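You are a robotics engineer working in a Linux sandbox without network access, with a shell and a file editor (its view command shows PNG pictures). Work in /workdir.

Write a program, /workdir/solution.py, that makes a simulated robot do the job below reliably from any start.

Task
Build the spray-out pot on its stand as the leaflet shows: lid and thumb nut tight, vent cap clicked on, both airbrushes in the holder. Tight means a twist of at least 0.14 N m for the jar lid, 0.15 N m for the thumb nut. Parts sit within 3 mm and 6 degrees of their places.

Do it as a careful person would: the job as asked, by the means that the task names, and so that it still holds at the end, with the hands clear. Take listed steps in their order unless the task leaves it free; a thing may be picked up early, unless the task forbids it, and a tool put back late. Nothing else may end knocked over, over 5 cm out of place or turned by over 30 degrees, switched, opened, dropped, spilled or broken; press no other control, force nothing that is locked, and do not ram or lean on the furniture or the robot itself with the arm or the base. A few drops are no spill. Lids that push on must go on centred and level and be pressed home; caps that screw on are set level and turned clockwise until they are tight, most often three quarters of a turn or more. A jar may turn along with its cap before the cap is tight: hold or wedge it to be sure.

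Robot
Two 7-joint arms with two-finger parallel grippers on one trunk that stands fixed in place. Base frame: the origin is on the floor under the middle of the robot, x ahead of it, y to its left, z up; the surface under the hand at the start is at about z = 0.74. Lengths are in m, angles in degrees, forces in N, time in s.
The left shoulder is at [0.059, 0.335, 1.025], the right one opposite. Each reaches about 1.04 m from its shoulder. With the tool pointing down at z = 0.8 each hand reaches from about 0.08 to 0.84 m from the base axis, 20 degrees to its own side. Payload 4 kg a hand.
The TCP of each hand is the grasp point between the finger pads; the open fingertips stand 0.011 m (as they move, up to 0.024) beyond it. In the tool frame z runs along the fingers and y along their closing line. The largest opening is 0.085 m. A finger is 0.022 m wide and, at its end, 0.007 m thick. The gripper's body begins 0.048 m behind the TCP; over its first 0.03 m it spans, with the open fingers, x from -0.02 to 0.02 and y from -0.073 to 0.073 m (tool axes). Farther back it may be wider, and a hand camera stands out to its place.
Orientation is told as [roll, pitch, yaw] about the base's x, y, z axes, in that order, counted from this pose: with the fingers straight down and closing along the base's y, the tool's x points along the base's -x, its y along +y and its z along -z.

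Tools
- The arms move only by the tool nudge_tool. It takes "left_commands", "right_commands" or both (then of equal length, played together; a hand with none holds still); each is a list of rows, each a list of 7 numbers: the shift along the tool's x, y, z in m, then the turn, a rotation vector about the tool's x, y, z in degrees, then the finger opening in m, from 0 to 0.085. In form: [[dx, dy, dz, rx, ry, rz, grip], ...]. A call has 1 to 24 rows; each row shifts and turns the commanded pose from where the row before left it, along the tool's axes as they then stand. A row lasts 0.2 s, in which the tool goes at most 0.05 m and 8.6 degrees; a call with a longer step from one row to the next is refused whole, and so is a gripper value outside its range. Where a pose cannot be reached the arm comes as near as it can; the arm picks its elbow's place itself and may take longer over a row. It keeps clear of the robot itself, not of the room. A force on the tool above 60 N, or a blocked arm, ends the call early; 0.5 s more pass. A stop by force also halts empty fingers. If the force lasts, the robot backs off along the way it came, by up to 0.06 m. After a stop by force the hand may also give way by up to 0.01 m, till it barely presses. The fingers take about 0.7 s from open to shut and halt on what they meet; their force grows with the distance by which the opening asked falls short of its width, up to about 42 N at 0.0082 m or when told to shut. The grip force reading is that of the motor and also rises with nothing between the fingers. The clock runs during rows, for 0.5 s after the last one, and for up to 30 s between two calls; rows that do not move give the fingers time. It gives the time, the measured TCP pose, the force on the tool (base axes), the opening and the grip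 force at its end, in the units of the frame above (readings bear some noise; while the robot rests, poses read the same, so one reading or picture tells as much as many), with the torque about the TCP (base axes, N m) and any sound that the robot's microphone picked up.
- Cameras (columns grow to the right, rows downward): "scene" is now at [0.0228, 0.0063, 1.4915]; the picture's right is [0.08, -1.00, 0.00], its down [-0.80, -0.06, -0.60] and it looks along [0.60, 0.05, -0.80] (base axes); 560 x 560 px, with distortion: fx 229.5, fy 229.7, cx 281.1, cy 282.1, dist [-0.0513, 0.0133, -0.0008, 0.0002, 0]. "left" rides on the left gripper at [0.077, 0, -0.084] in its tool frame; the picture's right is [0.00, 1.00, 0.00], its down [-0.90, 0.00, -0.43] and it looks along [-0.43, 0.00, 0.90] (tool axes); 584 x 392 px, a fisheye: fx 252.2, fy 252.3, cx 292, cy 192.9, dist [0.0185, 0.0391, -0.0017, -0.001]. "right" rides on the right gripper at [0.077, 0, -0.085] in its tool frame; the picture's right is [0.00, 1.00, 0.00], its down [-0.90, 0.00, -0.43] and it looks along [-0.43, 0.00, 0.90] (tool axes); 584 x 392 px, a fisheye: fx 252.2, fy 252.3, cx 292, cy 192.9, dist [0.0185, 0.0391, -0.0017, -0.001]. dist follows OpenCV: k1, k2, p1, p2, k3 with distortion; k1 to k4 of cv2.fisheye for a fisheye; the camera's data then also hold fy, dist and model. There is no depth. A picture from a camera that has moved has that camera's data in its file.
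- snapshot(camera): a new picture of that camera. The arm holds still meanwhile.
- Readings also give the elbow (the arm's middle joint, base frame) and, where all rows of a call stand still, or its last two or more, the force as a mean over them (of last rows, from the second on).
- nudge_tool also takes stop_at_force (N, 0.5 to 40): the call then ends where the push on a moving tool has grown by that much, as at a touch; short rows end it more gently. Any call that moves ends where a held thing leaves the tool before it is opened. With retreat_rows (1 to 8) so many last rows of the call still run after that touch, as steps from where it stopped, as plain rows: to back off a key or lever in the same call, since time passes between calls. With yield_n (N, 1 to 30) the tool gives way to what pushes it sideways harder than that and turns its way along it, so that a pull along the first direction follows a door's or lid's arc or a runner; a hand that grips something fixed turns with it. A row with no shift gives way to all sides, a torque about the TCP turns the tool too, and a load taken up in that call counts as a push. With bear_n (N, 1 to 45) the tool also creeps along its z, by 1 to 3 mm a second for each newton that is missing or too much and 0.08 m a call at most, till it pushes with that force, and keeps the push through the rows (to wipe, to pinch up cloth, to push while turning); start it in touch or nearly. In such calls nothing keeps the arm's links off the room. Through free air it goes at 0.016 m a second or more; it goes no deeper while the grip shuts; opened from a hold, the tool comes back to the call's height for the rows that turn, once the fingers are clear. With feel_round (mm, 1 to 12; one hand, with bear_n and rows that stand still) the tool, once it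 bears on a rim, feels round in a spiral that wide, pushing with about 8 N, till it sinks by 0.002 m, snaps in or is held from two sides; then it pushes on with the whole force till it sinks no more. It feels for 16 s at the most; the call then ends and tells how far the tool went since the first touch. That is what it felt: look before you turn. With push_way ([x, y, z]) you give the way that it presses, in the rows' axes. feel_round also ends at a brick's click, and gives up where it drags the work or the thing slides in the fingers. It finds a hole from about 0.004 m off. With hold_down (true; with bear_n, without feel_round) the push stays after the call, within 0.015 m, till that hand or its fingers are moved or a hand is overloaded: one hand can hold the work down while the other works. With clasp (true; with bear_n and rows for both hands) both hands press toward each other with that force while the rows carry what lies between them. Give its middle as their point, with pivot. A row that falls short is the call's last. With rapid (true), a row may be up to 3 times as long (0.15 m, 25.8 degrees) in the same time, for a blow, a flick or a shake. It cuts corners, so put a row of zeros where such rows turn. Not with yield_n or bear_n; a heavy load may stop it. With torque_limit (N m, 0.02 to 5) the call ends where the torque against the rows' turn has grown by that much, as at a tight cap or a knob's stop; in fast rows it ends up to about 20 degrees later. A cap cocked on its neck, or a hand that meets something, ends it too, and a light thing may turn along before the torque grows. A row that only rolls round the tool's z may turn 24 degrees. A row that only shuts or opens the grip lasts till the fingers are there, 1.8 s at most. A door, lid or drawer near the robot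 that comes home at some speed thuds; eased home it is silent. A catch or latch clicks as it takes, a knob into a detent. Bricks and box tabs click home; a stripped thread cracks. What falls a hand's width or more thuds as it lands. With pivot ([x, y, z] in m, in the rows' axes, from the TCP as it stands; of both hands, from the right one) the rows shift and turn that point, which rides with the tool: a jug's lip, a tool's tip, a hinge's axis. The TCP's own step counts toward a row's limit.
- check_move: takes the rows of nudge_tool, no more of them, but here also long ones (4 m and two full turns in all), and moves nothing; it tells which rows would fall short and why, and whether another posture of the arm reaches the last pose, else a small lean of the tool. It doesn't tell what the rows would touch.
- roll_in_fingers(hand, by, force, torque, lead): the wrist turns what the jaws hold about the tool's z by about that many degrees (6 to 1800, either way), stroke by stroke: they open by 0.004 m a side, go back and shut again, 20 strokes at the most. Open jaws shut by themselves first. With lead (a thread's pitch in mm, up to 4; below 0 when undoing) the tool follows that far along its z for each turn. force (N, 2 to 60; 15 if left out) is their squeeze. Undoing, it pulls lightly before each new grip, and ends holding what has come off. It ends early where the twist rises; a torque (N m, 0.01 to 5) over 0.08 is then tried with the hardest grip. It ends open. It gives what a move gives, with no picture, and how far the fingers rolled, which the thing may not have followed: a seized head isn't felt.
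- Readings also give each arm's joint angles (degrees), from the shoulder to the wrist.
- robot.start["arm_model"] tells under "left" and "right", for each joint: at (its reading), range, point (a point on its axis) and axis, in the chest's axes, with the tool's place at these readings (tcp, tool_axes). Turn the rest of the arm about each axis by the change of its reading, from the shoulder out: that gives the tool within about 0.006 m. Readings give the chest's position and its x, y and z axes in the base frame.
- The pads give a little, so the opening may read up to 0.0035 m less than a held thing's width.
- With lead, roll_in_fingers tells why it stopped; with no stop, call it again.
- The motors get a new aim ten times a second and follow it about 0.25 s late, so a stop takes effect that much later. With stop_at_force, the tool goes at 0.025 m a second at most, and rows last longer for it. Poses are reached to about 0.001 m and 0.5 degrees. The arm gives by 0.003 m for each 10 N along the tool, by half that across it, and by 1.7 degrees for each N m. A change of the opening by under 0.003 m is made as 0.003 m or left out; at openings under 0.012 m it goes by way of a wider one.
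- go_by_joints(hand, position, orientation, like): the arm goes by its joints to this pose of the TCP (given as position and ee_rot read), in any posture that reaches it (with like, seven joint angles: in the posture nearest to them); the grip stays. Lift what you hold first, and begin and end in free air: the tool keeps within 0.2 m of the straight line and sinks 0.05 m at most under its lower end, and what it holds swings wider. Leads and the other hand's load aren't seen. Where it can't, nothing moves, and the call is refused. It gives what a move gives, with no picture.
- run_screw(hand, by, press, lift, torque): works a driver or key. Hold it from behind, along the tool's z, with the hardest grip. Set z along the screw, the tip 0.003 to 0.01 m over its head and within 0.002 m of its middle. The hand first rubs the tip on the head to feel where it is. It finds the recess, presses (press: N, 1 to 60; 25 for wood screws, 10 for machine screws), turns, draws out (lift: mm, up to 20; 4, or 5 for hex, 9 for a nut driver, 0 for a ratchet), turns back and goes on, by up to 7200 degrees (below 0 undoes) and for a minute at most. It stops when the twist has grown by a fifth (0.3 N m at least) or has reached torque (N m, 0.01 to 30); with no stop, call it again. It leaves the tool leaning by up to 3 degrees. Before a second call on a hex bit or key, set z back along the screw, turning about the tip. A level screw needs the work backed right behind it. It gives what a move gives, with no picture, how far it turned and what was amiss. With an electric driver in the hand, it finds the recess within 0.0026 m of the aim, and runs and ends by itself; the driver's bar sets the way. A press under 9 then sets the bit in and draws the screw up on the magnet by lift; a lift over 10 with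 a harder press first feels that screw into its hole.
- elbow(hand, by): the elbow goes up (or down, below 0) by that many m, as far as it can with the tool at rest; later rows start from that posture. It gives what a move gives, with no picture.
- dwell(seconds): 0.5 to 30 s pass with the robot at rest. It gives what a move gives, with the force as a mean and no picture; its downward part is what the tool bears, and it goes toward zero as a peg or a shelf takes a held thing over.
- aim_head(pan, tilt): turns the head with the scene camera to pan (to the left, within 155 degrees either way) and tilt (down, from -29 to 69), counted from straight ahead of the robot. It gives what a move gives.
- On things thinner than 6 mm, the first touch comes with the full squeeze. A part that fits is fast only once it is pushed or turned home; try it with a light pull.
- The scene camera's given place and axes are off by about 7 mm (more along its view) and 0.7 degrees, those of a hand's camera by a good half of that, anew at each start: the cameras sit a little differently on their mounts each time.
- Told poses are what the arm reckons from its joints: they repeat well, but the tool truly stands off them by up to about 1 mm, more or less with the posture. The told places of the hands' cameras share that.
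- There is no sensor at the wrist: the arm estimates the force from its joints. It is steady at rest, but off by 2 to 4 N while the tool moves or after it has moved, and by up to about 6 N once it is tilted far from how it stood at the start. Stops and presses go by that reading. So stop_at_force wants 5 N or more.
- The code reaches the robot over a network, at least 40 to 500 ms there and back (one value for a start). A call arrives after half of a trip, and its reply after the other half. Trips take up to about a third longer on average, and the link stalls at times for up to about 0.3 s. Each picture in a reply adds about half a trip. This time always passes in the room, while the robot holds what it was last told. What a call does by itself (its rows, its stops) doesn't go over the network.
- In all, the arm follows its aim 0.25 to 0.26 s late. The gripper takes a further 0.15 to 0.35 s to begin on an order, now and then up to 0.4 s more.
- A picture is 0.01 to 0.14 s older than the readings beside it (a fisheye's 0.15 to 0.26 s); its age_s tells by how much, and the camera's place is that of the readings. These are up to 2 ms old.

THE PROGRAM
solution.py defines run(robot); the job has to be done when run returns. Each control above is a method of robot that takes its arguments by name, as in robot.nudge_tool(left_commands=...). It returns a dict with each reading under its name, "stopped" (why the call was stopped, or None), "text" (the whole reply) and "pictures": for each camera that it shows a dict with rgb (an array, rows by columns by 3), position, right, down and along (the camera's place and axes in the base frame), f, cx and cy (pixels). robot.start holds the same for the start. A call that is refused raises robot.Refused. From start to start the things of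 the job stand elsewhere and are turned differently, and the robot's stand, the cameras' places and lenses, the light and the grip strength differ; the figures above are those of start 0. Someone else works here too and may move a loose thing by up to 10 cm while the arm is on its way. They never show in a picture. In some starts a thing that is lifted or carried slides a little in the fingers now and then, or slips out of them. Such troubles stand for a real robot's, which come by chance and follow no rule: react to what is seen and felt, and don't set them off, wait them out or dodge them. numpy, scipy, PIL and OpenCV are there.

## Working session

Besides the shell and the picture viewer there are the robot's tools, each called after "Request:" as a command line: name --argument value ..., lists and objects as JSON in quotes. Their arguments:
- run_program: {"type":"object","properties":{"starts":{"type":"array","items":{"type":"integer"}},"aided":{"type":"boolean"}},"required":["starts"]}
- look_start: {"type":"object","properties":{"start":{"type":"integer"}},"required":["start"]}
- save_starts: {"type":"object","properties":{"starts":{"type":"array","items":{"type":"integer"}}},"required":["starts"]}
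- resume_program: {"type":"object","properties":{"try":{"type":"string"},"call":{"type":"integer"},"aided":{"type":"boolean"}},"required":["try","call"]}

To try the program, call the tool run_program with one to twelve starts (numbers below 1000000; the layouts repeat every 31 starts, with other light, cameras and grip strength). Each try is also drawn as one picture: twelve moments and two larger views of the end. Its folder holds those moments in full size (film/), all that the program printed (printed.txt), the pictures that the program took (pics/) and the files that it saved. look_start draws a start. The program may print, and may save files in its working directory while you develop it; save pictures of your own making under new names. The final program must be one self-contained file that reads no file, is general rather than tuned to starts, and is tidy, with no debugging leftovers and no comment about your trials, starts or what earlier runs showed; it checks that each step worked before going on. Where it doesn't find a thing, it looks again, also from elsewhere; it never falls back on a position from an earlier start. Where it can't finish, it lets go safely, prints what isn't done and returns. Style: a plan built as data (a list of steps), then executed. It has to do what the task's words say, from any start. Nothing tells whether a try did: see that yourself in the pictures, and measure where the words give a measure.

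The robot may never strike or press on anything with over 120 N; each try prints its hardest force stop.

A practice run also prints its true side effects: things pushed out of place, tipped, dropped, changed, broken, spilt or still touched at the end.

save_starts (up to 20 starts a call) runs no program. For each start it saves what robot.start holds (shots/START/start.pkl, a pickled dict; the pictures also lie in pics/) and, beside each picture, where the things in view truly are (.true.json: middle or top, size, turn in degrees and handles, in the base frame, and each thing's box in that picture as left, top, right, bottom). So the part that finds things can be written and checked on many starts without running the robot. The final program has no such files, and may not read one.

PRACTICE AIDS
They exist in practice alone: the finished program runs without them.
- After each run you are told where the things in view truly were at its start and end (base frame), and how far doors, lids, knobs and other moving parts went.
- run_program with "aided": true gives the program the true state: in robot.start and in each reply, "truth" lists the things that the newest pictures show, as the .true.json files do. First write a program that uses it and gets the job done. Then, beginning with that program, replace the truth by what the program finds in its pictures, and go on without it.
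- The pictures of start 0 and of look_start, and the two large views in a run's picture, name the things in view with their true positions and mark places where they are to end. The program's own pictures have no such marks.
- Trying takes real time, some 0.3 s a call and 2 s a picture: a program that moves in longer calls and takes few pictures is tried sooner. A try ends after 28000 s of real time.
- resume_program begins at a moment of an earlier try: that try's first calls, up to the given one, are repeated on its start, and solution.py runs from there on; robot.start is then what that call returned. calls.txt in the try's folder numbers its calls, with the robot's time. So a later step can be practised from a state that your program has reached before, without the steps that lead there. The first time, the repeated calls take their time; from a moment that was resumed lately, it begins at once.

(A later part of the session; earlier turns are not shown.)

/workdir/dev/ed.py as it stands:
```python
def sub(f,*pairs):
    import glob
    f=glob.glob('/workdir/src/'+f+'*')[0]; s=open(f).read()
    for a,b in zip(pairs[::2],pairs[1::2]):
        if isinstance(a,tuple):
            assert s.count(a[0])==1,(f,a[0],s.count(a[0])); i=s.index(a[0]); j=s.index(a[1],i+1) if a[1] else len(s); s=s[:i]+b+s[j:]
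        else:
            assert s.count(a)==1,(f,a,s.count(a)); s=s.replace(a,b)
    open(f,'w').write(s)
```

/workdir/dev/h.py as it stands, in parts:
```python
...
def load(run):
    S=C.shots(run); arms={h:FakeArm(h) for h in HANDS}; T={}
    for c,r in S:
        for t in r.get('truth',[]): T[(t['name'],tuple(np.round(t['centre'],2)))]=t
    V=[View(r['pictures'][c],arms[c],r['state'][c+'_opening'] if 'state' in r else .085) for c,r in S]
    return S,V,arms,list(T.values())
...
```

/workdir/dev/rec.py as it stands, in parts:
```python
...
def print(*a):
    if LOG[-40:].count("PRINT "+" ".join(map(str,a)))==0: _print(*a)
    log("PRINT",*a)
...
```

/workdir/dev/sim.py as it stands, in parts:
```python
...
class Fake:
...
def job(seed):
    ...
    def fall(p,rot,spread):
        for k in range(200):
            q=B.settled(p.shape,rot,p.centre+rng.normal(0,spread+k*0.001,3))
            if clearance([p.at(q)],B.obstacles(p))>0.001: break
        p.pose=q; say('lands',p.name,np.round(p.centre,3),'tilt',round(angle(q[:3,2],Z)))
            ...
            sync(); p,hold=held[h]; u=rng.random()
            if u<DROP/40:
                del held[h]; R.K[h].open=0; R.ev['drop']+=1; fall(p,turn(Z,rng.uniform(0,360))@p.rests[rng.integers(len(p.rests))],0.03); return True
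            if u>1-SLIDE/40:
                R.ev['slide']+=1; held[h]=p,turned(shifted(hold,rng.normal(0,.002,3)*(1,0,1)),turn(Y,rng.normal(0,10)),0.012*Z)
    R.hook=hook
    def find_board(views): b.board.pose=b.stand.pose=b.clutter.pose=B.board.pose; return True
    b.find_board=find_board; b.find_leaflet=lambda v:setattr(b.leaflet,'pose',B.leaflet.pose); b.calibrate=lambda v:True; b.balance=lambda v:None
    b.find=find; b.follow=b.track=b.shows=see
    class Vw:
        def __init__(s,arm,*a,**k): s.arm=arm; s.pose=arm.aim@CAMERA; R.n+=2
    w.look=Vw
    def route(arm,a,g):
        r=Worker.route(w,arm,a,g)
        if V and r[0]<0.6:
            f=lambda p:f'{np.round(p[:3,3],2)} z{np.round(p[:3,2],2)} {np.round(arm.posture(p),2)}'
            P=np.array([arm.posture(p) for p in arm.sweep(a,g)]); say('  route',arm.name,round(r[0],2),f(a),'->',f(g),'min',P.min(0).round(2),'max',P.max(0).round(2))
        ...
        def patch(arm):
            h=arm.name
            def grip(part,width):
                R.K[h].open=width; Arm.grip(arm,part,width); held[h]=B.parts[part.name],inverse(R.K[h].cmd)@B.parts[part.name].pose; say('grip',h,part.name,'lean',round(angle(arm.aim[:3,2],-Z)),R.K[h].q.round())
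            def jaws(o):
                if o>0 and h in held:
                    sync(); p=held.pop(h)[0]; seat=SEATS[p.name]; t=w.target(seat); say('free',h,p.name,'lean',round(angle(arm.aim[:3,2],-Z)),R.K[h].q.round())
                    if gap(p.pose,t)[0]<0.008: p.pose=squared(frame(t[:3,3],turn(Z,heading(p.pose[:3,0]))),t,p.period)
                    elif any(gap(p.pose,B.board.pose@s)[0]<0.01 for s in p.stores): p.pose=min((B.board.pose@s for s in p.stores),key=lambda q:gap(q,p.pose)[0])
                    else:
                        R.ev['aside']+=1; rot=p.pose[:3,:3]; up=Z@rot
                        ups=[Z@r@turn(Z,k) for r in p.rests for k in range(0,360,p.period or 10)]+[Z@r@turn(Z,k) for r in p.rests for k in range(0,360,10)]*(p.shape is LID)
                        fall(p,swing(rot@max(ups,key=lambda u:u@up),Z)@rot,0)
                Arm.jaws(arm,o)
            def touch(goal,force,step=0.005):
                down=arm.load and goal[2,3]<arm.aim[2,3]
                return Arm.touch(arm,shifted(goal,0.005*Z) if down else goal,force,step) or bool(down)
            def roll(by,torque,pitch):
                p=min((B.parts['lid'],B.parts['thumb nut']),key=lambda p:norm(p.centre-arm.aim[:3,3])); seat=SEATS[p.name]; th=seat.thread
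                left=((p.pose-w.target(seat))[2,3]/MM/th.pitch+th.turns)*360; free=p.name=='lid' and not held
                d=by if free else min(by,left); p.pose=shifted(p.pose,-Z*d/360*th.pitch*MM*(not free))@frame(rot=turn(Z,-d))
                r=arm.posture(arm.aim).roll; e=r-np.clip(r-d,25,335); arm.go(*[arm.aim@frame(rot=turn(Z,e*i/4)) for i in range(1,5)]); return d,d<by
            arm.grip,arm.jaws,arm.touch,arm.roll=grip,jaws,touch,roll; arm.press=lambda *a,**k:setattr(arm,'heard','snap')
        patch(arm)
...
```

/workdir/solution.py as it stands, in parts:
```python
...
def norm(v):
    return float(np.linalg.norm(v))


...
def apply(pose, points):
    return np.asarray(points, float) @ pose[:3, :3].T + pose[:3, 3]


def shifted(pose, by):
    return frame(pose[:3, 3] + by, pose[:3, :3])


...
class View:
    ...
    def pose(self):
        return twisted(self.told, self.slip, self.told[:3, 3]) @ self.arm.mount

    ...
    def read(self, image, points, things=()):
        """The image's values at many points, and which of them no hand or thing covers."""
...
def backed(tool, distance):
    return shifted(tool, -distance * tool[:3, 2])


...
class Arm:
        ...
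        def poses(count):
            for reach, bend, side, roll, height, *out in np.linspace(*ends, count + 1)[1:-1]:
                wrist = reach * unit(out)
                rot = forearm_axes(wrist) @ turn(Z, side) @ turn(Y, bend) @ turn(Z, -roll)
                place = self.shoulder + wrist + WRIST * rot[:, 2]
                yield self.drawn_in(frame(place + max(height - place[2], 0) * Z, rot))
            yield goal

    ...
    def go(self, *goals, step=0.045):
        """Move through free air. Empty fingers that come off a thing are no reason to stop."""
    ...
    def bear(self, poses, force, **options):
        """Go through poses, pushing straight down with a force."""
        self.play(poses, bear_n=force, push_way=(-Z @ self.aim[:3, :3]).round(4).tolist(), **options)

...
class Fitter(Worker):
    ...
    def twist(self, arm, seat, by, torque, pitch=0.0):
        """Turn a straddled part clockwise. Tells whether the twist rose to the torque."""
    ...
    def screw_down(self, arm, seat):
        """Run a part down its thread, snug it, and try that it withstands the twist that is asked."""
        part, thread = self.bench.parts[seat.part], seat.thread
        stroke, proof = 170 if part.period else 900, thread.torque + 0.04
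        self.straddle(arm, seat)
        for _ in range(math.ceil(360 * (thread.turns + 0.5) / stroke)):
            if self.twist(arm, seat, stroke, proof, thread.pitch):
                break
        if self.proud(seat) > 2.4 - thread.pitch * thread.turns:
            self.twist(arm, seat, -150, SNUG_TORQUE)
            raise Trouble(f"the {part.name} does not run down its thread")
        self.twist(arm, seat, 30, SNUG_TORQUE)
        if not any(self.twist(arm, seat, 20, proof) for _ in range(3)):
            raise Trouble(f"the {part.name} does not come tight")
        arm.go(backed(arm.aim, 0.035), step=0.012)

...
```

```bash
cd /workdir && cat > dev/t26.py <<'EOF'
import sys,pickle,numpy as np
for run in sys.argv[2:]:
    calls=pickle.load(open(f'{run}/calls.pkl','rb')); ck=pickle.load(open(f'{run}/ck.pkl','rb'))
    s,(A,B)=sys.argv[1],{'11':('thumb nut','square post'),'4':('jar lid','jar')}[sys.argv[1]]
    if str(int(s)+1) not in ck: continue
    g=max(r.get(h+'_grip_force',0) for _,_,r in calls if isinstance(r,dict) for h in('left','right'))
    out=[]; last=None; pend=None
    for name,kw,r in calls[ck[s][0]:ck[str(int(s)+1)][0]]:
        if name=='roll_in_fingers': pend=f"{r['fingers rolled']:.0f}{'T' if 'torque asked' in (r['stopped'] or '') else '?' if r['stopped'] else ''}@{kw['torque']}"
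        if name=='snapshot':
            T={t['name']:t for t in r.get('truth',[])}
            if A in T and B in T:
                y=T[A]['yaw']-T[B]['yaw']
                if pend: out.append(pend+f">{(last-y+20)%360-20:.0f}"); pend=None
                last=y
    print(run[5:],f'{g:.0f}N',' '.join(out).replace('@0.','@'))
EOF
python3 dev/t26.py 11 runs/029_* runs/027_*; python3 dev/t26.py 4 runs/029_*
```

```text
029_start11 44N 900@19>177 900@19>178 352T@19>6 7T@42>10 2T@19>2
029_start18 34N 900@19>180 900@19>182 355T@19>-1 2T@42>6 2T@19>0
029_start19 24N 900@19>168 900@19>180 360T@19>12 30@42>0 2T@19>0
029_start21 23N 900@19>179 343T@19>177 30@42>1
029_start23 39N 900@19>178 900@19>180 346T@19>4 2T@42>5 2T@19>1
029_start24 36N 900@19>177 900@19>179 346T@19>4 7T@42>8 2T@19>0
029_start25 30N 900@19>175 900@19>167 376T@19>20 30@42>1 2T@19>0
029_start26 32N 900@19>178 900@19>177 368T@19>0 30@42>1 2T@19>5
029_start27 28N 900@19>180 900@19>180 366T@19>0 30@42>1 2T@19>0
029_start28 42N 900@19>174 900@19>182 366T@19>4 2T@42>8 2T@19>1
029_start29 36N 900@19>171 900@19>180 352T@19>9 2T@42>8 2T@19>0
029_start30 32N 900@19>178 900@19>179 343T@19>3 2T@42>6 2T@19>0
027_start10 35N 900@19>178 900@19>186 354T@19>-1 1T@42>3 2T@19>1
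027_start12 26N 900@19>173 900@19>181 370T@19>7 30@42>2 2T@19>0
027_start14 32N 900@19>175 900@19>166 386T@19>20 12T@42>3 2T@19>1
027_start15 23N 900@19>178 900@19>175 364T@19>7 30@42>0 2T@19>0
027_start17 21N 900@19>176 900@19>180 357T@19>4 30@42>0 20@19>0 20@19>0 20@19>1 2T@19>-1 30@42>0 2T@19>0
027_start22 39N 900@19>177 900@19>179 337T@19>5 2T@42>6 2T@19>1
027_start4 46N 900@19>175 900@19>170 368T@19>13 11T@42>12 2T@19>1
029_start11 44N 170@18>170 170@18>170 170@18>170 12T@18>23 1T@42>6 2T@18>-1
029_start18 34N 170@18>170 170@18>170 170@18>170 11T@18>23 2T@42>6 1T@18>-1
029_start19 24N 170@18>170 170@18>170 170@18>170 12T@18>26 2T@42>4 1T@18>0
029_start21 23N 170@18>170 170@18>169 170@18>170 11T@18>22 2T@42>8 1T@18>-1
029_start23 39N 170@18>170 170@18>171 170@18>170 12T@18>18 1T@42>10 2T@18>1
029_start24 36N 170@18>170 170@18>170 170@18>170 12T@18>22 1T@42>8 1T@18>-1
029_start25 30N 170@18>170 170@18>170 170@18>171 11T@18>22 2T@42>5 2T@18>0
029_start26 32N 170@18>170 170@18>170 170@18>170 12T@18>24 11T@42>6 0T@18>0
029_start27 28N 170@18>170 170@18>170 170@18>170 11T@18>22 2T@42>6 1T@18>-1
029_start28 42N 170@18>170 170@18>170 170@18>170 11T@18>23 2T@42>6 2T@18>0
029_start29 36N 170@18>170 170@18>170 170@18>170 11T@18>23 2T@42>6 2T@18>-1
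029_start30 32N 170@18>170 170@18>170 170@18>170 12T@18>22 2T@42>7 2T@18>-1
```

```bash
cd /workdir && grep -E "^TWIST thumb" runs/029_start21/log.txt | tr '\n' ';'; cd dev; python3 - <<'EOF'
exec(open('/workdir/dev/ed.py').read())
sub('g','''        stroke, proof = 170 if part.period else 900, thread.torque + 0.04
''','''        stroke, proofs = 170 if part.period else 900, [thread.torque + spare for spare in (0.04, 0.04, 0.03, 0.02)]
''','self.twist(arm, seat, stroke, proof, thread.pitch)','self.twist(arm, seat, stroke, proofs[0], thread.pitch)',
'any(self.twist(arm, seat, 20, proof) for _ in range(3))','any(self.twist(arm, seat, 20, proof) for proof in proofs)')
s=open('sim.py').read()
s=s.replace("    b.find=find;","    sys.modules['h'].evidence=lambda *a:0\n    b.find=find;")
s=s.replace("            arm.grip,arm.jaws,","""            def bear(poses,force,**k):
                p=min(B.parts.values(),key=lambda p:norm(p.centre-apply(arm.aim,.024*Z))); R.ev['drag']+=1
                p.pose=shifted(p.pose,(poses[-1]-arm.aim)[:3,3]*rng.uniform(.5,1)); fall(p,p.pose[:3,:3],0); arm.go(*poses); arm.go(backed(arm.aim,.005))
            arm.bear=bear
            arm.grip,arm.jaws,""")
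open('sim.py','w').write(s)
EOF
cd /workdir; cat src/*.py > solution.py; python3 -c "import solution"; awk 'length>120' solution.py | wc -l; (cd dev; nohup python3 sim.py 100 224 0.25 0.3 > /tmp/sim2.txt 2>&1 &)
```

```text
TWIST thumb nut False proud -3.7;TWIST thumb nut False proud -6.2;TWIST thumb nut True proud -8.1;TWIST thumb nut False proud -7.1;TWIST thumb nut False proud -6.8;TWIST thumb nut True proud -6.8;8
```

Request:
run_program --starts '[1023,2016,3009,4002,5027,6020]' --aided false

```text
start 1023: the program ran to its end; ended at 837 s after 373 calls; force stops 0; side effects: none; picture: runs/034_start1023/film.png
truly, at the start (base frame, m): jar middle [0.637, 0.273, 0.78], turned 82.0 degrees; splash guard middle [0.834, 0.264, 0.759], turned -85.0 degrees; vent filter middle [0.512, 0.254, 0.752], turned -117.0 degrees; square post middle [0.758, -0.25, 0.8], turned -90.0 degrees; holder bar middle [0.703, 0.063, 0.754], turned -84.0 degrees; red-handled airbrush middle [0.616, -0.175, 0.78], turned -90.0 degrees; red-handled airbrush middle [0.616, -0.245, 0.78], turned -90.0 degrees; jar lid middle [0.596, 0.175, 0.763], turned -90.0 degrees; vent cap middle [0.784, -0.071, 0.756], turned -28.0 degrees; thumb nut middle [0.762, 0.187, 0.753], turned 17.0 degrees; pot stand middle [0.613, 0.0, 0.765], turned -90.0 degrees; pot board middle [0.658, 0.0, 0.751], turned -90.0 degrees; ink middle [0.538, -0.495, 0.777], turned -90.0 degrees; pad box middle [0.573, 0.505, 0.754], turned -2.0 degrees; fixative middle [0.608, -0.53, 0.777], turned -90.0 degrees; thinner middle [0.543, -0.565, 0.777], turned -90.0 degrees
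truly, at the end (base frame, m): jar middle [0.614, 0.063, 0.792], turned -102.0 degrees; square post middle [0.736, -0.255, 0.766], turned -84.0 degrees; holder bar middle [0.703, 0.063, 0.754], turned -84.0 degrees; red-handled airbrush middle [0.617, -0.174, 0.78], turned -96.0 degrees; red-handled airbrush middle [0.616, -0.245, 0.78], turned -97.0 degrees; jar lid middle [0.611, 0.063, 0.833], turned -86.0 degrees; vent cap middle [0.614, 0.063, 0.853], turned -32.0 degrees; thumb nut middle [0.762, 0.187, 0.753], turned 17.0 degrees; ink middle [0.538, -0.495, 0.777], turned -90.0 degrees; thinner middle [0.543, -0.565, 0.777], turned -90.0 degrees; pad box middle [0.573, 0.505, 0.754], turned -2.0 degrees; fixative middle [0.608, -0.53, 0.777], turned -90.0 degrees; polish tin middle [0.563, 0.585, 0.753], turned -90.0 degrees; lacquer bottle middle [0.598, 0.665, 0.777], turned -90.0 degrees; folded white t-shirt middle [0.403, -0.71, 0.771], turned -89.0 degrees; folded white t-shirt middle [0.413, -0.706, 0.75], turned -91.0 degrees
truly, parts that move: brown carton right wall turns from 90 (shut) to 0 (open) degrees: 2 at the start, 2 to 2 on the way, 2 at the end; brown carton right top flap turns from 90 (shut) to 0 (open) degrees: -0 at the start, -0 to -0 on the way, -0 at the end
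set the post into its socket: the post is not seen where it should be
set the post into its socket: the right arm was stopped: it fell short
set the post into its socket: the right arm was stopped: it fell short
set the post into its socket: the right arm was stopped: stopped in row 1 (right hand): the arm was blocked; the commanded pose is now the measured one
set the post into its socket: the right arm was stopped: it fell short
set the post into its socket: the right arm was stopped: it fell short
set the post into its socket: the right arm was stopped: it fell short
set the post into its socket: the right arm was stopped: stopped in row 1 (right hand): the arm was blocked; the commanded pose is now the measured one
Not done: set the post into its socket; set the holder bar on the post; set the thumb nut on the stud; screw the thumb nut tight; set the first airbrush into the holder; set the second airbrush into the holder; see that the first airbrush still sits right; see that the second airbrush still sits right

start 2016: the program ran to its end; ended at 1260 s after 598 calls; force stops 0; side effects: none; picture: runs/034_start2016/film.png
truly, at the start (base frame, m): jar middle [0.691, 0.307, 0.78], turned -176.0 degrees; splash guard middle [0.592, 0.355, 0.765], turned -172.0 degrees; vent filter middle [0.472, 0.082, 0.754], turned 76.0 degrees; square post middle [0.708, -0.2, 0.8], turned -90.0 degrees; holder bar middle [0.728, 0.076, 0.754], turned 127.0 degrees; red-handled airbrush middle [0.566, -0.124, 0.78], turned -90.0 degrees; red-handled airbrush middle [0.578, -0.278, 0.75], turned 75.0 degrees; jar lid middle [0.458, 0.262, 0.762], turned -86.0 degrees; vent cap middle [0.678, 0.22, 0.756], turned -94.0 degrees; thumb nut middle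 [0.724, -0.102, 0.753], turned 169.0 degrees; ink middle [0.488, -0.445, 0.777], turned -90.0 degrees; pot stand middle [0.563, 0.05, 0.765], turned -90.0 degrees; fixative middle [0.558, -0.48, 0.777], turned -90.0 degrees; pot board middle [0.608, 0.05, 0.751], turned -90.0 degrees; thinner middle [0.493, -0.515, 0.777], turned -90.0 degrees; pad box middle [0.523, 0.555, 0.754], turned -2.0 degrees
truly, at the end (base frame, m): jar middle [0.564, 0.112, 0.792], turned -30.0 degrees; square post middle [0.563, -0.008, 0.812], turned -89.0 degrees; holder bar middle [0.563, -0.008, 0.851], turned 92.0 degrees; red-handled airbrush middle [0.568, 0.032, 0.874], turned -88.0 degrees; red-handled airbrush middle [0.571, -0.047, 0.874], turned -89.0 degrees; jar lid middle [0.561, 0.112, 0.833], turned -91.0 degrees; vent cap middle [0.564, 0.112, 0.853], turned -106.0 degrees; thumb nut middle [0.563, -0.008, 0.862], turned 169.0 degrees; thinner middle [0.493, -0.515, 0.777], turned -90.0 degrees; ink middle [0.488, -0.445, 0.777], turned -90.0 degrees; fixative middle [0.558, -0.48, 0.777], turned -90.0 degrees; pad box middle [0.523, 0.555, 0.754], turned -2.0 degrees; polish tin middle [0.513, 0.635, 0.753], turned -90.0 degrees; folded white t-shirt middle [0.353, -0.66, 0.771], turned -89.0 degrees; folded white t-shirt middle [0.363, -0.656, 0.75], turned -91.0 degrees; caddy middle [0.543, -0.665, 0.757], turned -90.0 degrees
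set the first airbrush into the holder: the first airbrush has slid in the fingers
set the second airbrush into the holder: the second airbrush has slid in the fingers
The pot is built.

start 3009: the program ran to its end; ended at 1101 s after 548 calls; force stops 0; side effects: none; picture: runs/034_start3009/film.png
truly, at the start (base frame, m): jar middle [0.732, 0.317, 0.78], turned -117.0 degrees; splash guard middle [0.645, 0.335, 0.765], turned 22.0 degrees; vent filter middle [0.534, 0.265, 0.754], turned -50.0 degrees; square post middle [0.758, -0.2, 0.8], turned -90.0 degrees; holder bar middle [0.725, -0.077, 0.754], turned -177.0 degrees; red-handled airbrush middle [0.616, -0.125, 0.78], turned -90.0 degrees; red-handled airbrush middle [0.513, -0.206, 0.751], turned -12.0 degrees; jar lid middle [0.508, 0.193, 0.762], turned 138.0 degrees; vent cap middle [0.776, 0.225, 0.756], turned 109.0 degrees; thumb nut middle [0.698, 0.166, 0.753], turned 18.0 degrees; pot stand middle [0.613, 0.05, 0.765], turned -90.0 degrees; pot board middle [0.658, 0.05, 0.751], turned -90.0 degrees; ink middle [0.538, -0.445, 0.777], turned -90.0 degrees; pad box middle [0.573, 0.555, 0.754], turned -2.0 degrees
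truly, at the end (base frame, m): jar middle [0.614, 0.111, 0.792], turned -158.0 degrees; square post middle [0.614, -0.009, 0.812], turned -89.0 degrees; holder bar middle [0.613, -0.009, 0.851], turned -90.0 degrees; red-handled airbrush middle [0.618, 0.031, 0.875], turned -90.0 degrees; red-handled airbrush middle [0.619, -0.049, 0.874], turned -91.0 degrees; jar lid middle [0.612, 0.111, 0.833], turned -90.0 degrees; vent cap middle [0.614, 0.111, 0.853], turned 108.0 degrees; thumb nut middle [0.613, -0.009, 0.862], turned -55.0 degrees; thinner middle [0.543, -0.515, 0.777], turned -90.0 degrees; ink middle [0.538, -0.445, 0.777], turned -90.0 degrees; fixative middle [0.608, -0.48, 0.777], turned -90.0 degrees; pad box middle [0.573, 0.555, 0.754], turned -2.0 degrees; folded white t-shirt middle [0.403, -0.66, 0.771], turned -89.0 degrees; folded white t-shirt middle [0.413, -0.656, 0.75], turned -91.0 degrees; polish tin middle [0.563, 0.635, 0.753], turned -90.0 degrees; caddy middle [0.593, -0.665, 0.757], turned -90.0 degrees
truly, parts that move: brown carton right wall turns from 90 (shut) to 0 (open) degrees: 2 at the start, 2 to 2 on the way, 2 at the end
The pot is built.

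start 4002: the program ran to its end; ended at 1080 s after 538 calls; force stops 0; side effects: none; picture: runs/034_start4002/film.png
truly, at the start (base frame, m): jar middle [0.728, 0.356, 0.78], turned -111.0 degrees; splash guard middle [0.554, 0.326, 0.765], turned 165.0 degrees; vent filter middle [0.529, 0.041, 0.754], turned 85.0 degrees; square post middle [0.758, -0.2, 0.8], turned -90.0 degrees; holder bar middle [0.728, 0.08, 0.754], turned -90.0 degrees; red-handled airbrush middle [0.616, -0.125, 0.78], turned -90.0 degrees; red-handled airbrush middle [0.485, -0.126, 0.749], turned -22.0 degrees; jar lid middle [0.531, 0.221, 0.763], turned -116.0 degrees; vent cap middle [0.696, 0.187, 0.756], turned -111.0 degrees; thumb nut middle [0.768, 0.003, 0.753], turned 9.0 degrees; pot stand middle [0.613, 0.05, 0.765], turned -90.0 degrees; pot board middle [0.658, 0.05, 0.751], turned -90.0 degrees; pad box middle [0.573, 0.555, 0.754], turned -2.0 degrees; polish tin middle [0.563, 0.635, 0.753], turned -90.0 degrees; ink middle [0.538, -0.445, 0.777], turned -90.0 degrees; pot leaflet middle [0.922, 0.067, 0.873], turned -93.0 degrees
truly, at the end (base frame, m): jar middle [0.613, 0.111, 0.792], turned 90.0 degrees; square post middle [0.613, -0.008, 0.812], turned -90.0 degrees; holder bar middle [0.613, -0.008, 0.851], turned -91.0 degrees; red-handled airbrush middle [0.618, 0.032, 0.875], turned -90.0 degrees; red-handled airbrush middle [0.618, -0.048, 0.874], turned -91.0 degrees; jar lid middle [0.611, 0.111, 0.833], turned -90.0 degrees; vent cap middle [0.613, 0.111, 0.853], turned -105.0 degrees; thumb nut middle [0.613, -0.008, 0.862], turned -14.0 degrees; thinner middle [0.543, -0.515, 0.777], turned -90.0 degrees; ink middle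 [0.538, -0.445, 0.777], turned -90.0 degrees; fixative middle [0.608, -0.48, 0.777], turned -90.0 degrees; folded white t-shirt middle [0.403, -0.66, 0.771], turned -89.0 degrees; pad box middle [0.573, 0.555, 0.754], turned -2.0 degrees; folded white t-shirt middle [0.413, -0.656, 0.75], turned -91.0 degrees; polish tin middle [0.563, 0.635, 0.753], turned -90.0 degrees; caddy middle [0.593, -0.665, 0.757], turned -90.0 degrees
truly, parts that move: brown carton right wall turns from 90 (shut) to 0 (open) degrees: 2 at the start, 2 to 2 on the way, 2 at the end
hang the splash guard into the jar: the splash guard is no longer where it was
The pot is built.

start 5027: the program ran to its end; ended at 1201 s after 558 calls; force stops 0; side effects: none; picture: runs/034_start5027/film.png
truly, at the start (base frame, m): jar middle [0.592, 0.111, 0.78], turned -2.0 degrees; splash guard middle [0.584, 0.248, 0.759], turned -143.0 degrees; vent filter middle [0.486, 0.18, 0.754], turned 102.0 degrees; square post middle [0.708, -0.35, 0.8], turned -90.0 degrees; holder bar middle [0.736, -0.189, 0.754], turned -107.0 degrees; red-handled airbrush middle [0.448, -0.238, 0.75], turned -41.0 degrees; red-handled airbrush middle [0.566, -0.344, 0.78], turned -90.0 degrees; jar lid middle [0.505, 0.068, 0.763], turned 50.0 degrees; vent cap middle [0.687, -0.006, 0.756], turned -169.0 degrees; thumb nut middle [0.718, -0.085, 0.753], turned -41.0 degrees; pad box middle [0.523, 0.405, 0.754], turned -2.0 degrees; polish tin middle [0.513, 0.485, 0.753], turned -90.0 degrees; pot stand middle [0.563, -0.1, 0.765], turned -90.0 degrees; pot board middle [0.608, -0.1, 0.751], turned -90.0 degrees; ink middle [0.488, -0.595, 0.777], turned -90.0 degrees; lacquer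 bottle middle [0.548, 0.565, 0.777], turned -90.0 degrees
truly, at the end (base frame, m): jar middle [0.564, -0.037, 0.792], turned 55.0 degrees; square post middle [0.563, -0.158, 0.812], turned -90.0 degrees; holder bar middle [0.563, -0.158, 0.851], turned -91.0 degrees; red-handled airbrush middle [0.569, -0.198, 0.874], turned -90.0 degrees; red-handled airbrush middle [0.569, -0.118, 0.874], turned -90.0 degrees; jar lid middle [0.561, -0.037, 0.833], turned -90.0 degrees; vent cap middle [0.564, -0.037, 0.853], turned -166.0 degrees; thumb nut middle [0.563, -0.158, 0.862], turned -51.0 degrees; ink middle [0.488, -0.595, 0.777], turned -90.0 degrees; lacquer bottle middle [0.548, 0.565, 0.777], turned -90.0 degrees; polish tin middle [0.513, 0.485, 0.753], turned -90.0 degrees; pad box middle [0.523, 0.405, 0.754], turned -2.0 degrees; touch-up bottle middle [0.543, 0.635, 0.777], turned -90.0 degrees; fixative middle [0.558, -0.63, 0.777], turned -90.0 degrees; thinner middle [0.493, -0.665, 0.777], turned -90.0 degrees; brown carton back top flap middle [0.449, 0.655, 0.751], turned to 0.0 degrees (shut 90.0, open 0.0)
truly, parts that move: brown carton right top flap turns from 90 (shut) to 0 (open) degrees: -0 at the start, -0 to -0 on the way, -0 at the end; brown carton back top flap turns from 90 (shut) to 0 (open) degrees: 0 at the start, 0 to 0 on the way, 0 at the end
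set the thumb nut on the stud: the thumb nut is no longer where it was
set the second airbrush into the holder: the second airbrush has slid in the fingers
The pot is built.

start 6020: the program ran to its end; ended at 1200 s after 611 calls; force stops 0; side effects: none; picture: runs/034_start6020/film.png
truly, at the start (base frame, m): jar middle [0.714, 0.373, 0.78], turned -62.0 degrees; splash guard middle [0.599, 0.401, 0.765], turned 83.0 degrees; vent filter middle [0.535, 0.246, 0.754], turned 174.0 degrees; square post middle [0.708, -0.15, 0.8], turned -90.0 degrees; holder bar middle [0.615, 0.3, 0.754], turned 69.0 degrees; red-handled airbrush middle [0.566, -0.074, 0.78], turned -90.0 degrees; red-handled airbrush middle [0.557, -0.231, 0.749], turned 77.0 degrees; jar lid middle [0.457, 0.13, 0.762], turned 5.0 degrees; vent cap middle [0.701, 0.29, 0.756], turned 176.0 degrees; thumb nut middle [0.753, -0.003, 0.752], turned -46.0 degrees; pad box middle [0.523, 0.605, 0.754], turned -2.0 degrees; pot stand middle [0.563, 0.1, 0.765], turned -90.0 degrees; pot board middle [0.608, 0.1, 0.751], turned -90.0 degrees; polish tin middle [0.513, 0.685, 0.753], turned -90.0 degrees; ink middle [0.488, -0.395, 0.777], turned -90.0 degrees
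truly, at the end (base frame, m): jar middle [0.563, 0.162, 0.792], turned -19.0 degrees; square post middle [0.563, 0.042, 0.812], turned -89.0 degrees; holder bar middle [0.563, 0.042, 0.851], turned 89.0 degrees; red-handled airbrush middle [0.568, 0.082, 0.875], turned -92.0 degrees; red-handled airbrush middle [0.568, 0.003, 0.874], turned -92.0 degrees; jar lid middle [0.561, 0.162, 0.833], turned -90.0 degrees; vent cap middle [0.563, 0.162, 0.853], turned 142.0 degrees; thumb nut middle [0.563, 0.042, 0.862], turned 38.0 degrees; thinner middle [0.493, -0.465, 0.777], turned -90.0 degrees; ink middle [0.488, -0.395, 0.777], turned -90.0 degrees; fixative middle [0.558, -0.43, 0.777], turned -90.0 degrees; folded white t-shirt middle [0.353, -0.61, 0.771], turned -89.0 degrees; pad box middle [0.523, 0.605, 0.754], turned -2.0 degrees; folded white t-shirt middle [0.363, -0.606, 0.75], turned -91.0 degrees; caddy middle [0.543, -0.615, 0.757], turned -90.0 degrees; polish tin middle [0.513, 0.685, 0.753], turned -90.0 degrees
The pot is built.
```

```bash
cd /workdir; cat /tmp/sim2.txt | cut -c1-250; tail -75 runs/034_start1023/calls.txt | cut -c1-60 | awk '{printf "%s; ",$0}' | cut -c1-2500; echo; ls runs/034_start1023/pics | grep png | tail -12; python3 - <<'EOF'
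import glob,cv2,numpy as np
F=sorted(glob.glob('runs/034_start1023/pics/*.png'))[-6:]
I=[cv2.resize(cv2.imread(f),(584,392)) for f in F]
for i,f in zip(I,F): cv2.putText(i,f.split('/')[-1],(5,20),0,.6,(0,255,255),2)
cv2.imwrite('pics/o3.png',np.vstack([np.hstack(I[k:k+2]) for k in (0,2,4)]))
EOF
```

```text
105 ok 552 {elbow: 10, slide: 2} {j6: 32.38, elb: 1.13, arms: 0.2} [1x the right hand has no clear way] 24s
123 FAIL 817 {drop: 2, elbow: 4, aside: 12, slide: 1, drag: 5} {j6: 37.41, elb: 1.02, arms: 0.2} [2x the holder bar does not sit in its place, 5x the holder bar cannot be taken to a better place] 227s
127 ok 959 {elbow: 17, drop: 5, aside: 8} {j6: 30.74, elb: 1.08, arms: 0.19} [1x the right hand has no clear way] 75s
133 ok 523 {elbow: 6} {j6: 31.5, elb: 1.02, arms: 0.2} [1x the right hand has no clear way] 24s
138 FAIL 818 {elbow: 7, drop: 1, aside: 12, slide: 1, drag: 5} {j6: 34.15, elb: 1.08, arms: 0.19} [2x the holder bar does not sit in its place, 5x the holder bar cannot be taken to a better place] 345s
141 ok 937 {drop: 5, elbow: 10, aside: 8, slide: 2} {j6: 32.37, elb: 1.11, arms: 0.22} [1x the thumb nut does not sit in its place] 92s
164 ok 792 {drop: 4, elbow: 13, aside: 2, slide: 4} {j6: 30.05, elb: 1.02, arms: 0.2} [1x the right hand has no clear way] 50s
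167 ok 583 {elbow: 8, drop: 1, slide: 2} {j6: 20.21, elb: 1.13, arms: 0.2} [1x the right hand has no clear way] 23s
182 FAIL 813 {slide: 2, elbow: 12, drop: 1, aside: 12, drag: 5} {j6: 35.52, elb: 1.08, arms: 0.19} [2x the holder bar does not sit in its place, 5x the holder bar cannot be taken to a better place] 361s
188 ok 656 {slide: 2, elbow: 13, drop: 1, aside: 2} {j6: 23.59, elb: 1.07, arms: 0.19} [1x the right hand has no clear way] 32s
191 FAIL 831 {elbow: 6, slide: 1, drop: 2, aside: 12, drag: 4} {j6: 35.46, elb: 1.08, arms: 0.2} [2x the holder bar does not sit in its place, 4x the holder bar cannot be taken to a better place] 292s
198 ok 602 {elbow: 11, drop: 3} {j6: 32.43, elb: 1.1, arms: 0.2} [1x the right hand has no clear way] 28s
203 ok 768 {elbow: 12, drop: 4, drag: 1, slide: 3, aside: 1} {j6: 31.36, elb: 1.11, arms: 0.22} [1x the post cannot be taken to a better place] 80s
299 686.6 s dwell; 300 687.1 s snapshot; 301 688.8 s dwell; 302 689.4 s snapshot; 303 694.7 s nudge_tool; 304 696.1 s nudge_tool; 305 697.8 s nudge_tool; 306 700.3 s nudge_tool; 307 702.4 s nudge_tool; 308 705.4 s nudge_tool; 309 708.1 s nudge_tool; 310 710.7 s nudge_tool; 311 713.4 s nudge_tool; 312 716.0 s nudge_tool; 313 718.6 s nudge_tool; 314 721.2 s nudge_tool; 315 722.8 s nudge_tool; 316 724.3 s dwell; 317 724.9 s snapshot; 318 728.6 s nudge_tool; 319 731.4 s nudge_tool; 320 732.9 s dwell; 321 733.3 s snapshot; 322 737.9 s nudge_tool; 323 740.2 s nudge_tool; 324 743.0 s nudge_tool; 325 745.4 s nudge_tool; 326 747.3 s elbow; 327 748.6 s nudge_tool; 328 749.8 s nudge_tool; 329 751.3 s dwell; 330 751.9 s snapshot; 331 753.4 s nudge_tool; 332 756.9 s nudge_tool; 333 758.7 s nudge_tool; 334 760.7 s nudge_tool; 335 763.4 s nudge_tool; 336 764.6 s nudge_tool; 337 766.0 s dwell; 338 766.6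 s snapshot; 339 770.9 s nudge_tool; 340 774.4 s nudge_tool; 341 775.8 s dwell; 342 776.4 s snapshot; 343 779.5 s dwell; 344 781.0 s dwell; 345 784.8 s nudge_tool; 346 789.4 s nudge_tool; 347 792.2 s nudge_tool; 348 793.7 s dwell; 349 795.3 s dwell; 350 796.8 s nudge_tool; 351 798.3 s dwell; 352 799.8 s dwell; 353 801.9 s nudge_tool; 354 803.3 s dwell; 355 804.8 s dwell; 356 806.4 s nudge_tool; 357 808.0 s dwell; 358 809.6 s dwell; 359 811.1 s nudge_tool; 360 812.5 s dwell; 361 814.1 s dwell; 362 815.6 s nudge_tool; 363 817.1 s dwell; 364 818.7 s dwell; 365 820.7 s nudge_tool; 366 822.2 s dwell; 367 823.9 s dwell; 368 825.5 s nudge_tool; 369 827.2 s nudge_tool; 370 828.9 s nudge_tool; 371 831.3 s nudge_tool; 372 834.7 s nudge_tool; 373 836.7 s nudge_tool; 

314_left.png
316_right.png
324_right.png
333_right.png
339_left.png
345_right.png
347_left.png
363_left.png
367_right.png
377_right.png
385_right.png
389_left.png
```

View /workdir/pics/o3.png

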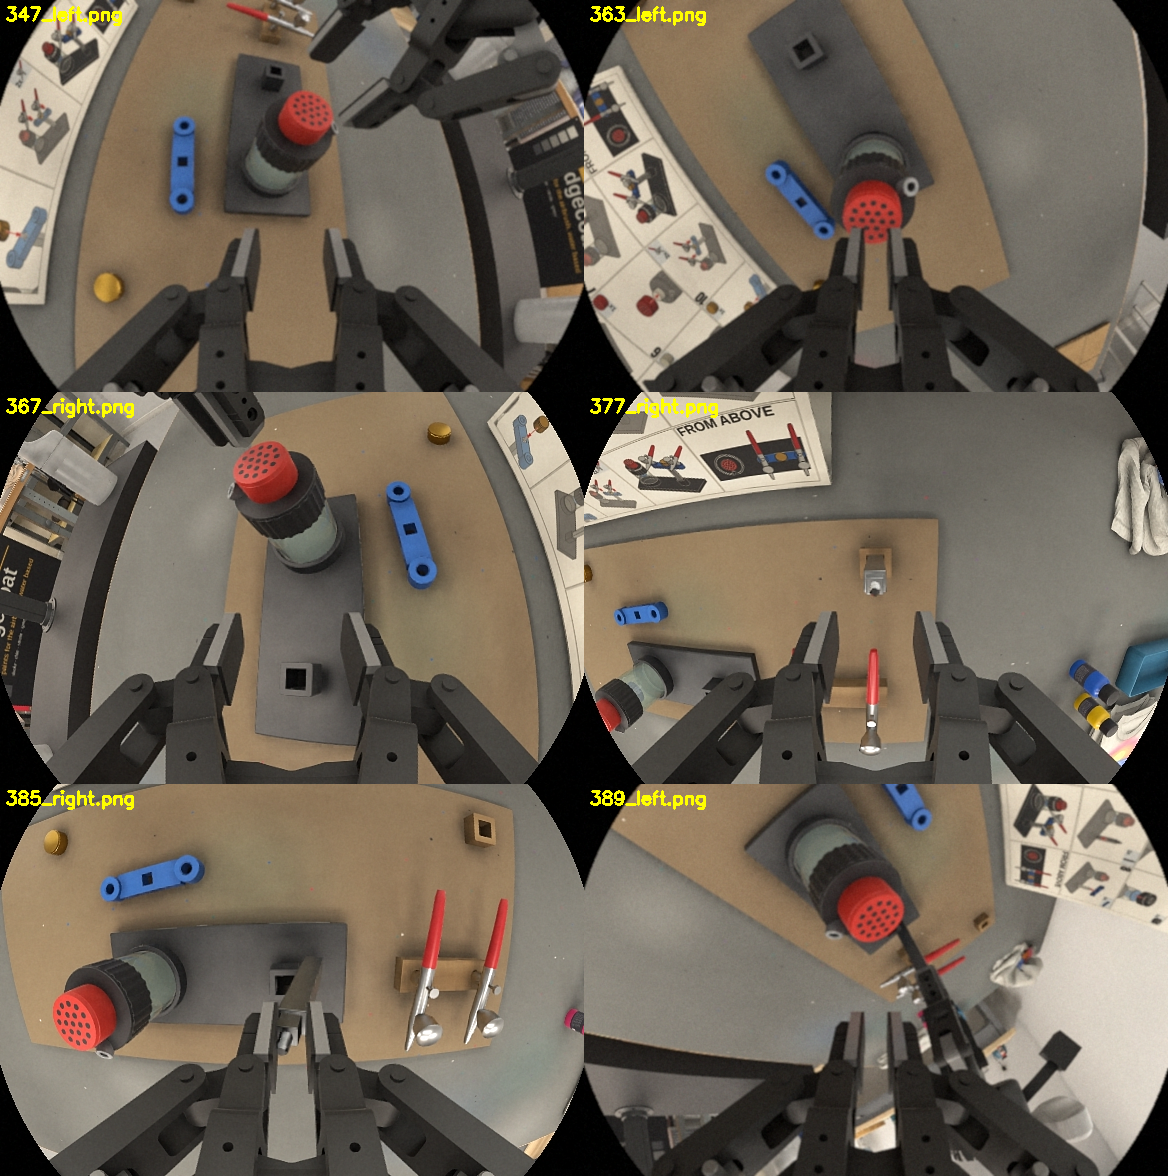

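```bash
cd /workdir && cat > solution.py <<'EOF'
def run(robot):
    print(robot.start['text'])
    for c in ('right','left','scene'):
        print([ (t['centre'],t['yaw'],t['tilt']) for t in robot.snapshot(camera=c)['truth'] if 'post' in t['name']])
EOF
ls runs/034_start1023/film
```

```text
00_0s.png
01_28s.png
02_62s.png
03_114s.png
04_142s.png
05_202s.png
06_258s.png
07_358s.png
08_443s.png
09_562s.png
10_780s.png
11_837s.png
```

Request:
resume_program --try "034_start1023" --call 347 --aided true

```text
start 1023: the program ran to its end; ended at 795 s after 3 calls; force stops 0; side effects: p post is still touched; picture: runs/035_start1023/film.png
truly, at the start (base frame, m): jar middle [0.637, 0.273, 0.78], turned 82.0 degrees; splash guard middle [0.834, 0.264, 0.759], turned -85.0 degrees; vent filter middle [0.512, 0.254, 0.752], turned -117.0 degrees; square post middle [0.758, -0.25, 0.8], turned -90.0 degrees; holder bar middle [0.703, 0.063, 0.754], turned -84.0 degrees; red-handled airbrush middle [0.616, -0.175, 0.78], turned -90.0 degrees; red-handled airbrush middle [0.616, -0.245, 0.78], turned -90.0 degrees; jar lid middle [0.596, 0.175, 0.763], turned -90.0 degrees; vent cap middle [0.784, -0.071, 0.756], turned -28.0 degrees; thumb nut middle [0.762, 0.187, 0.753], turned 17.0 degrees; pot stand middle [0.613, 0.0, 0.765], turned -90.0 degrees; pot board middle [0.658, 0.0, 0.751], turned -90.0 degrees; ink middle [0.538, -0.495, 0.777], turned -90.0 degrees; pad box middle [0.573, 0.505, 0.754], turned -2.0 degrees; fixative middle [0.608, -0.53, 0.777], turned -90.0 degrees; thinner middle [0.543, -0.565, 0.777], turned -90.0 degrees
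truly, at the end (base frame, m): jar middle [0.613, 0.063, 0.792], turned -102.0 degrees; splash guard middle [0.613, 0.062, 0.819], turned -37.0 degrees; square post middle [0.766, -0.247, 0.816], turned -89.0 degrees; holder bar middle [0.703, 0.063, 0.754], turned -84.0 degrees; red-handled airbrush middle [0.616, -0.174, 0.78], turned -94.0 degrees; red-handled airbrush middle [0.616, -0.244, 0.78], turned -94.0 degrees; jar lid middle [0.611, 0.063, 0.833], turned -86.0 degrees; vent cap middle [0.613, 0.063, 0.853], turned -32.0 degrees; thumb nut middle [0.762, 0.187, 0.753], turned 17.0 degrees; pot board middle [0.658, 0.0, 0.751], turned -90.0 degrees; pot leaflet middle [0.928, 0.0, 0.873], turned -90.0 degrees; pad box middle [0.573, 0.505, 0.754], turned -2.0 degrees; polish tin middle [0.563, 0.585, 0.753], turned -90.0 degrees; pot stand middle [0.613, 0.001, 0.765], turned -90.0 degrees; fixative middle [0.608, -0.53, 0.777], turned -90.0 degrees; lacquer bottle middle [0.598, 0.665, 0.777], turned -90.0 degrees
truly, parts that move: brown carton right wall turns from 90 (shut) to 0 (open) degrees: 2 at the start, 2 to 2 on the way, 2 at the end; brown carton right top flap turns from 90 (shut) to 0 (open) degrees: -0 at the start, -0 to -0 on the way, -0 at the end
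time: 792.2
left_position: [0.4484, 0.4995, 1.0286]
left_ee_rot: [0.1, 0.4, 70.3]
left_wrist_force: [0.5, 0.7, 0.6]
left_torque: [-0.06, 0.14, -0.15]
left_opening: 0.0115
left_grip_force: 0.0
left_joint angles: [-24.1, 17.3, -0.4, 89.1, -0.1, 74.0, 133.5]
left_elbow: [0.1721, 0.3861, 1.4273]
right_position: [0.759, -0.2475, 0.8716]
right_ee_rot: [-1.3, 12.7, -179.9]
right_wrist_force: [-5.6, -2.2, 20.0]
right_torque: [-0.01, -0.2, 0.11]
right_opening: 0.01
right_grip_force: 24.8
right_joint angles: [14.6, 54.1, 19.6, 55.8, -18.7, 59.8, 3.4]
right_elbow: [0.3921, -0.2489, 1.27]
right joints allow a turn about the tool's z of: [200.0, -200.0]
chest position: [-0.0006, 0.0001, 1.0248]
chest axes: [[1.0, -0.0001, 0.0006], [0.0001, 1.0, -0.0001], [-0.0006, 0.0001, 1.0]]
head pan, tilt: [-3.9, 47.2]
[([0.766, -0.247, 0.816], -89.0, 5)]
[([0.766, -0.247, 0.816], -89.0, 6)]
[([0.766, -0.247, 0.816], -89.0, 6)]
```

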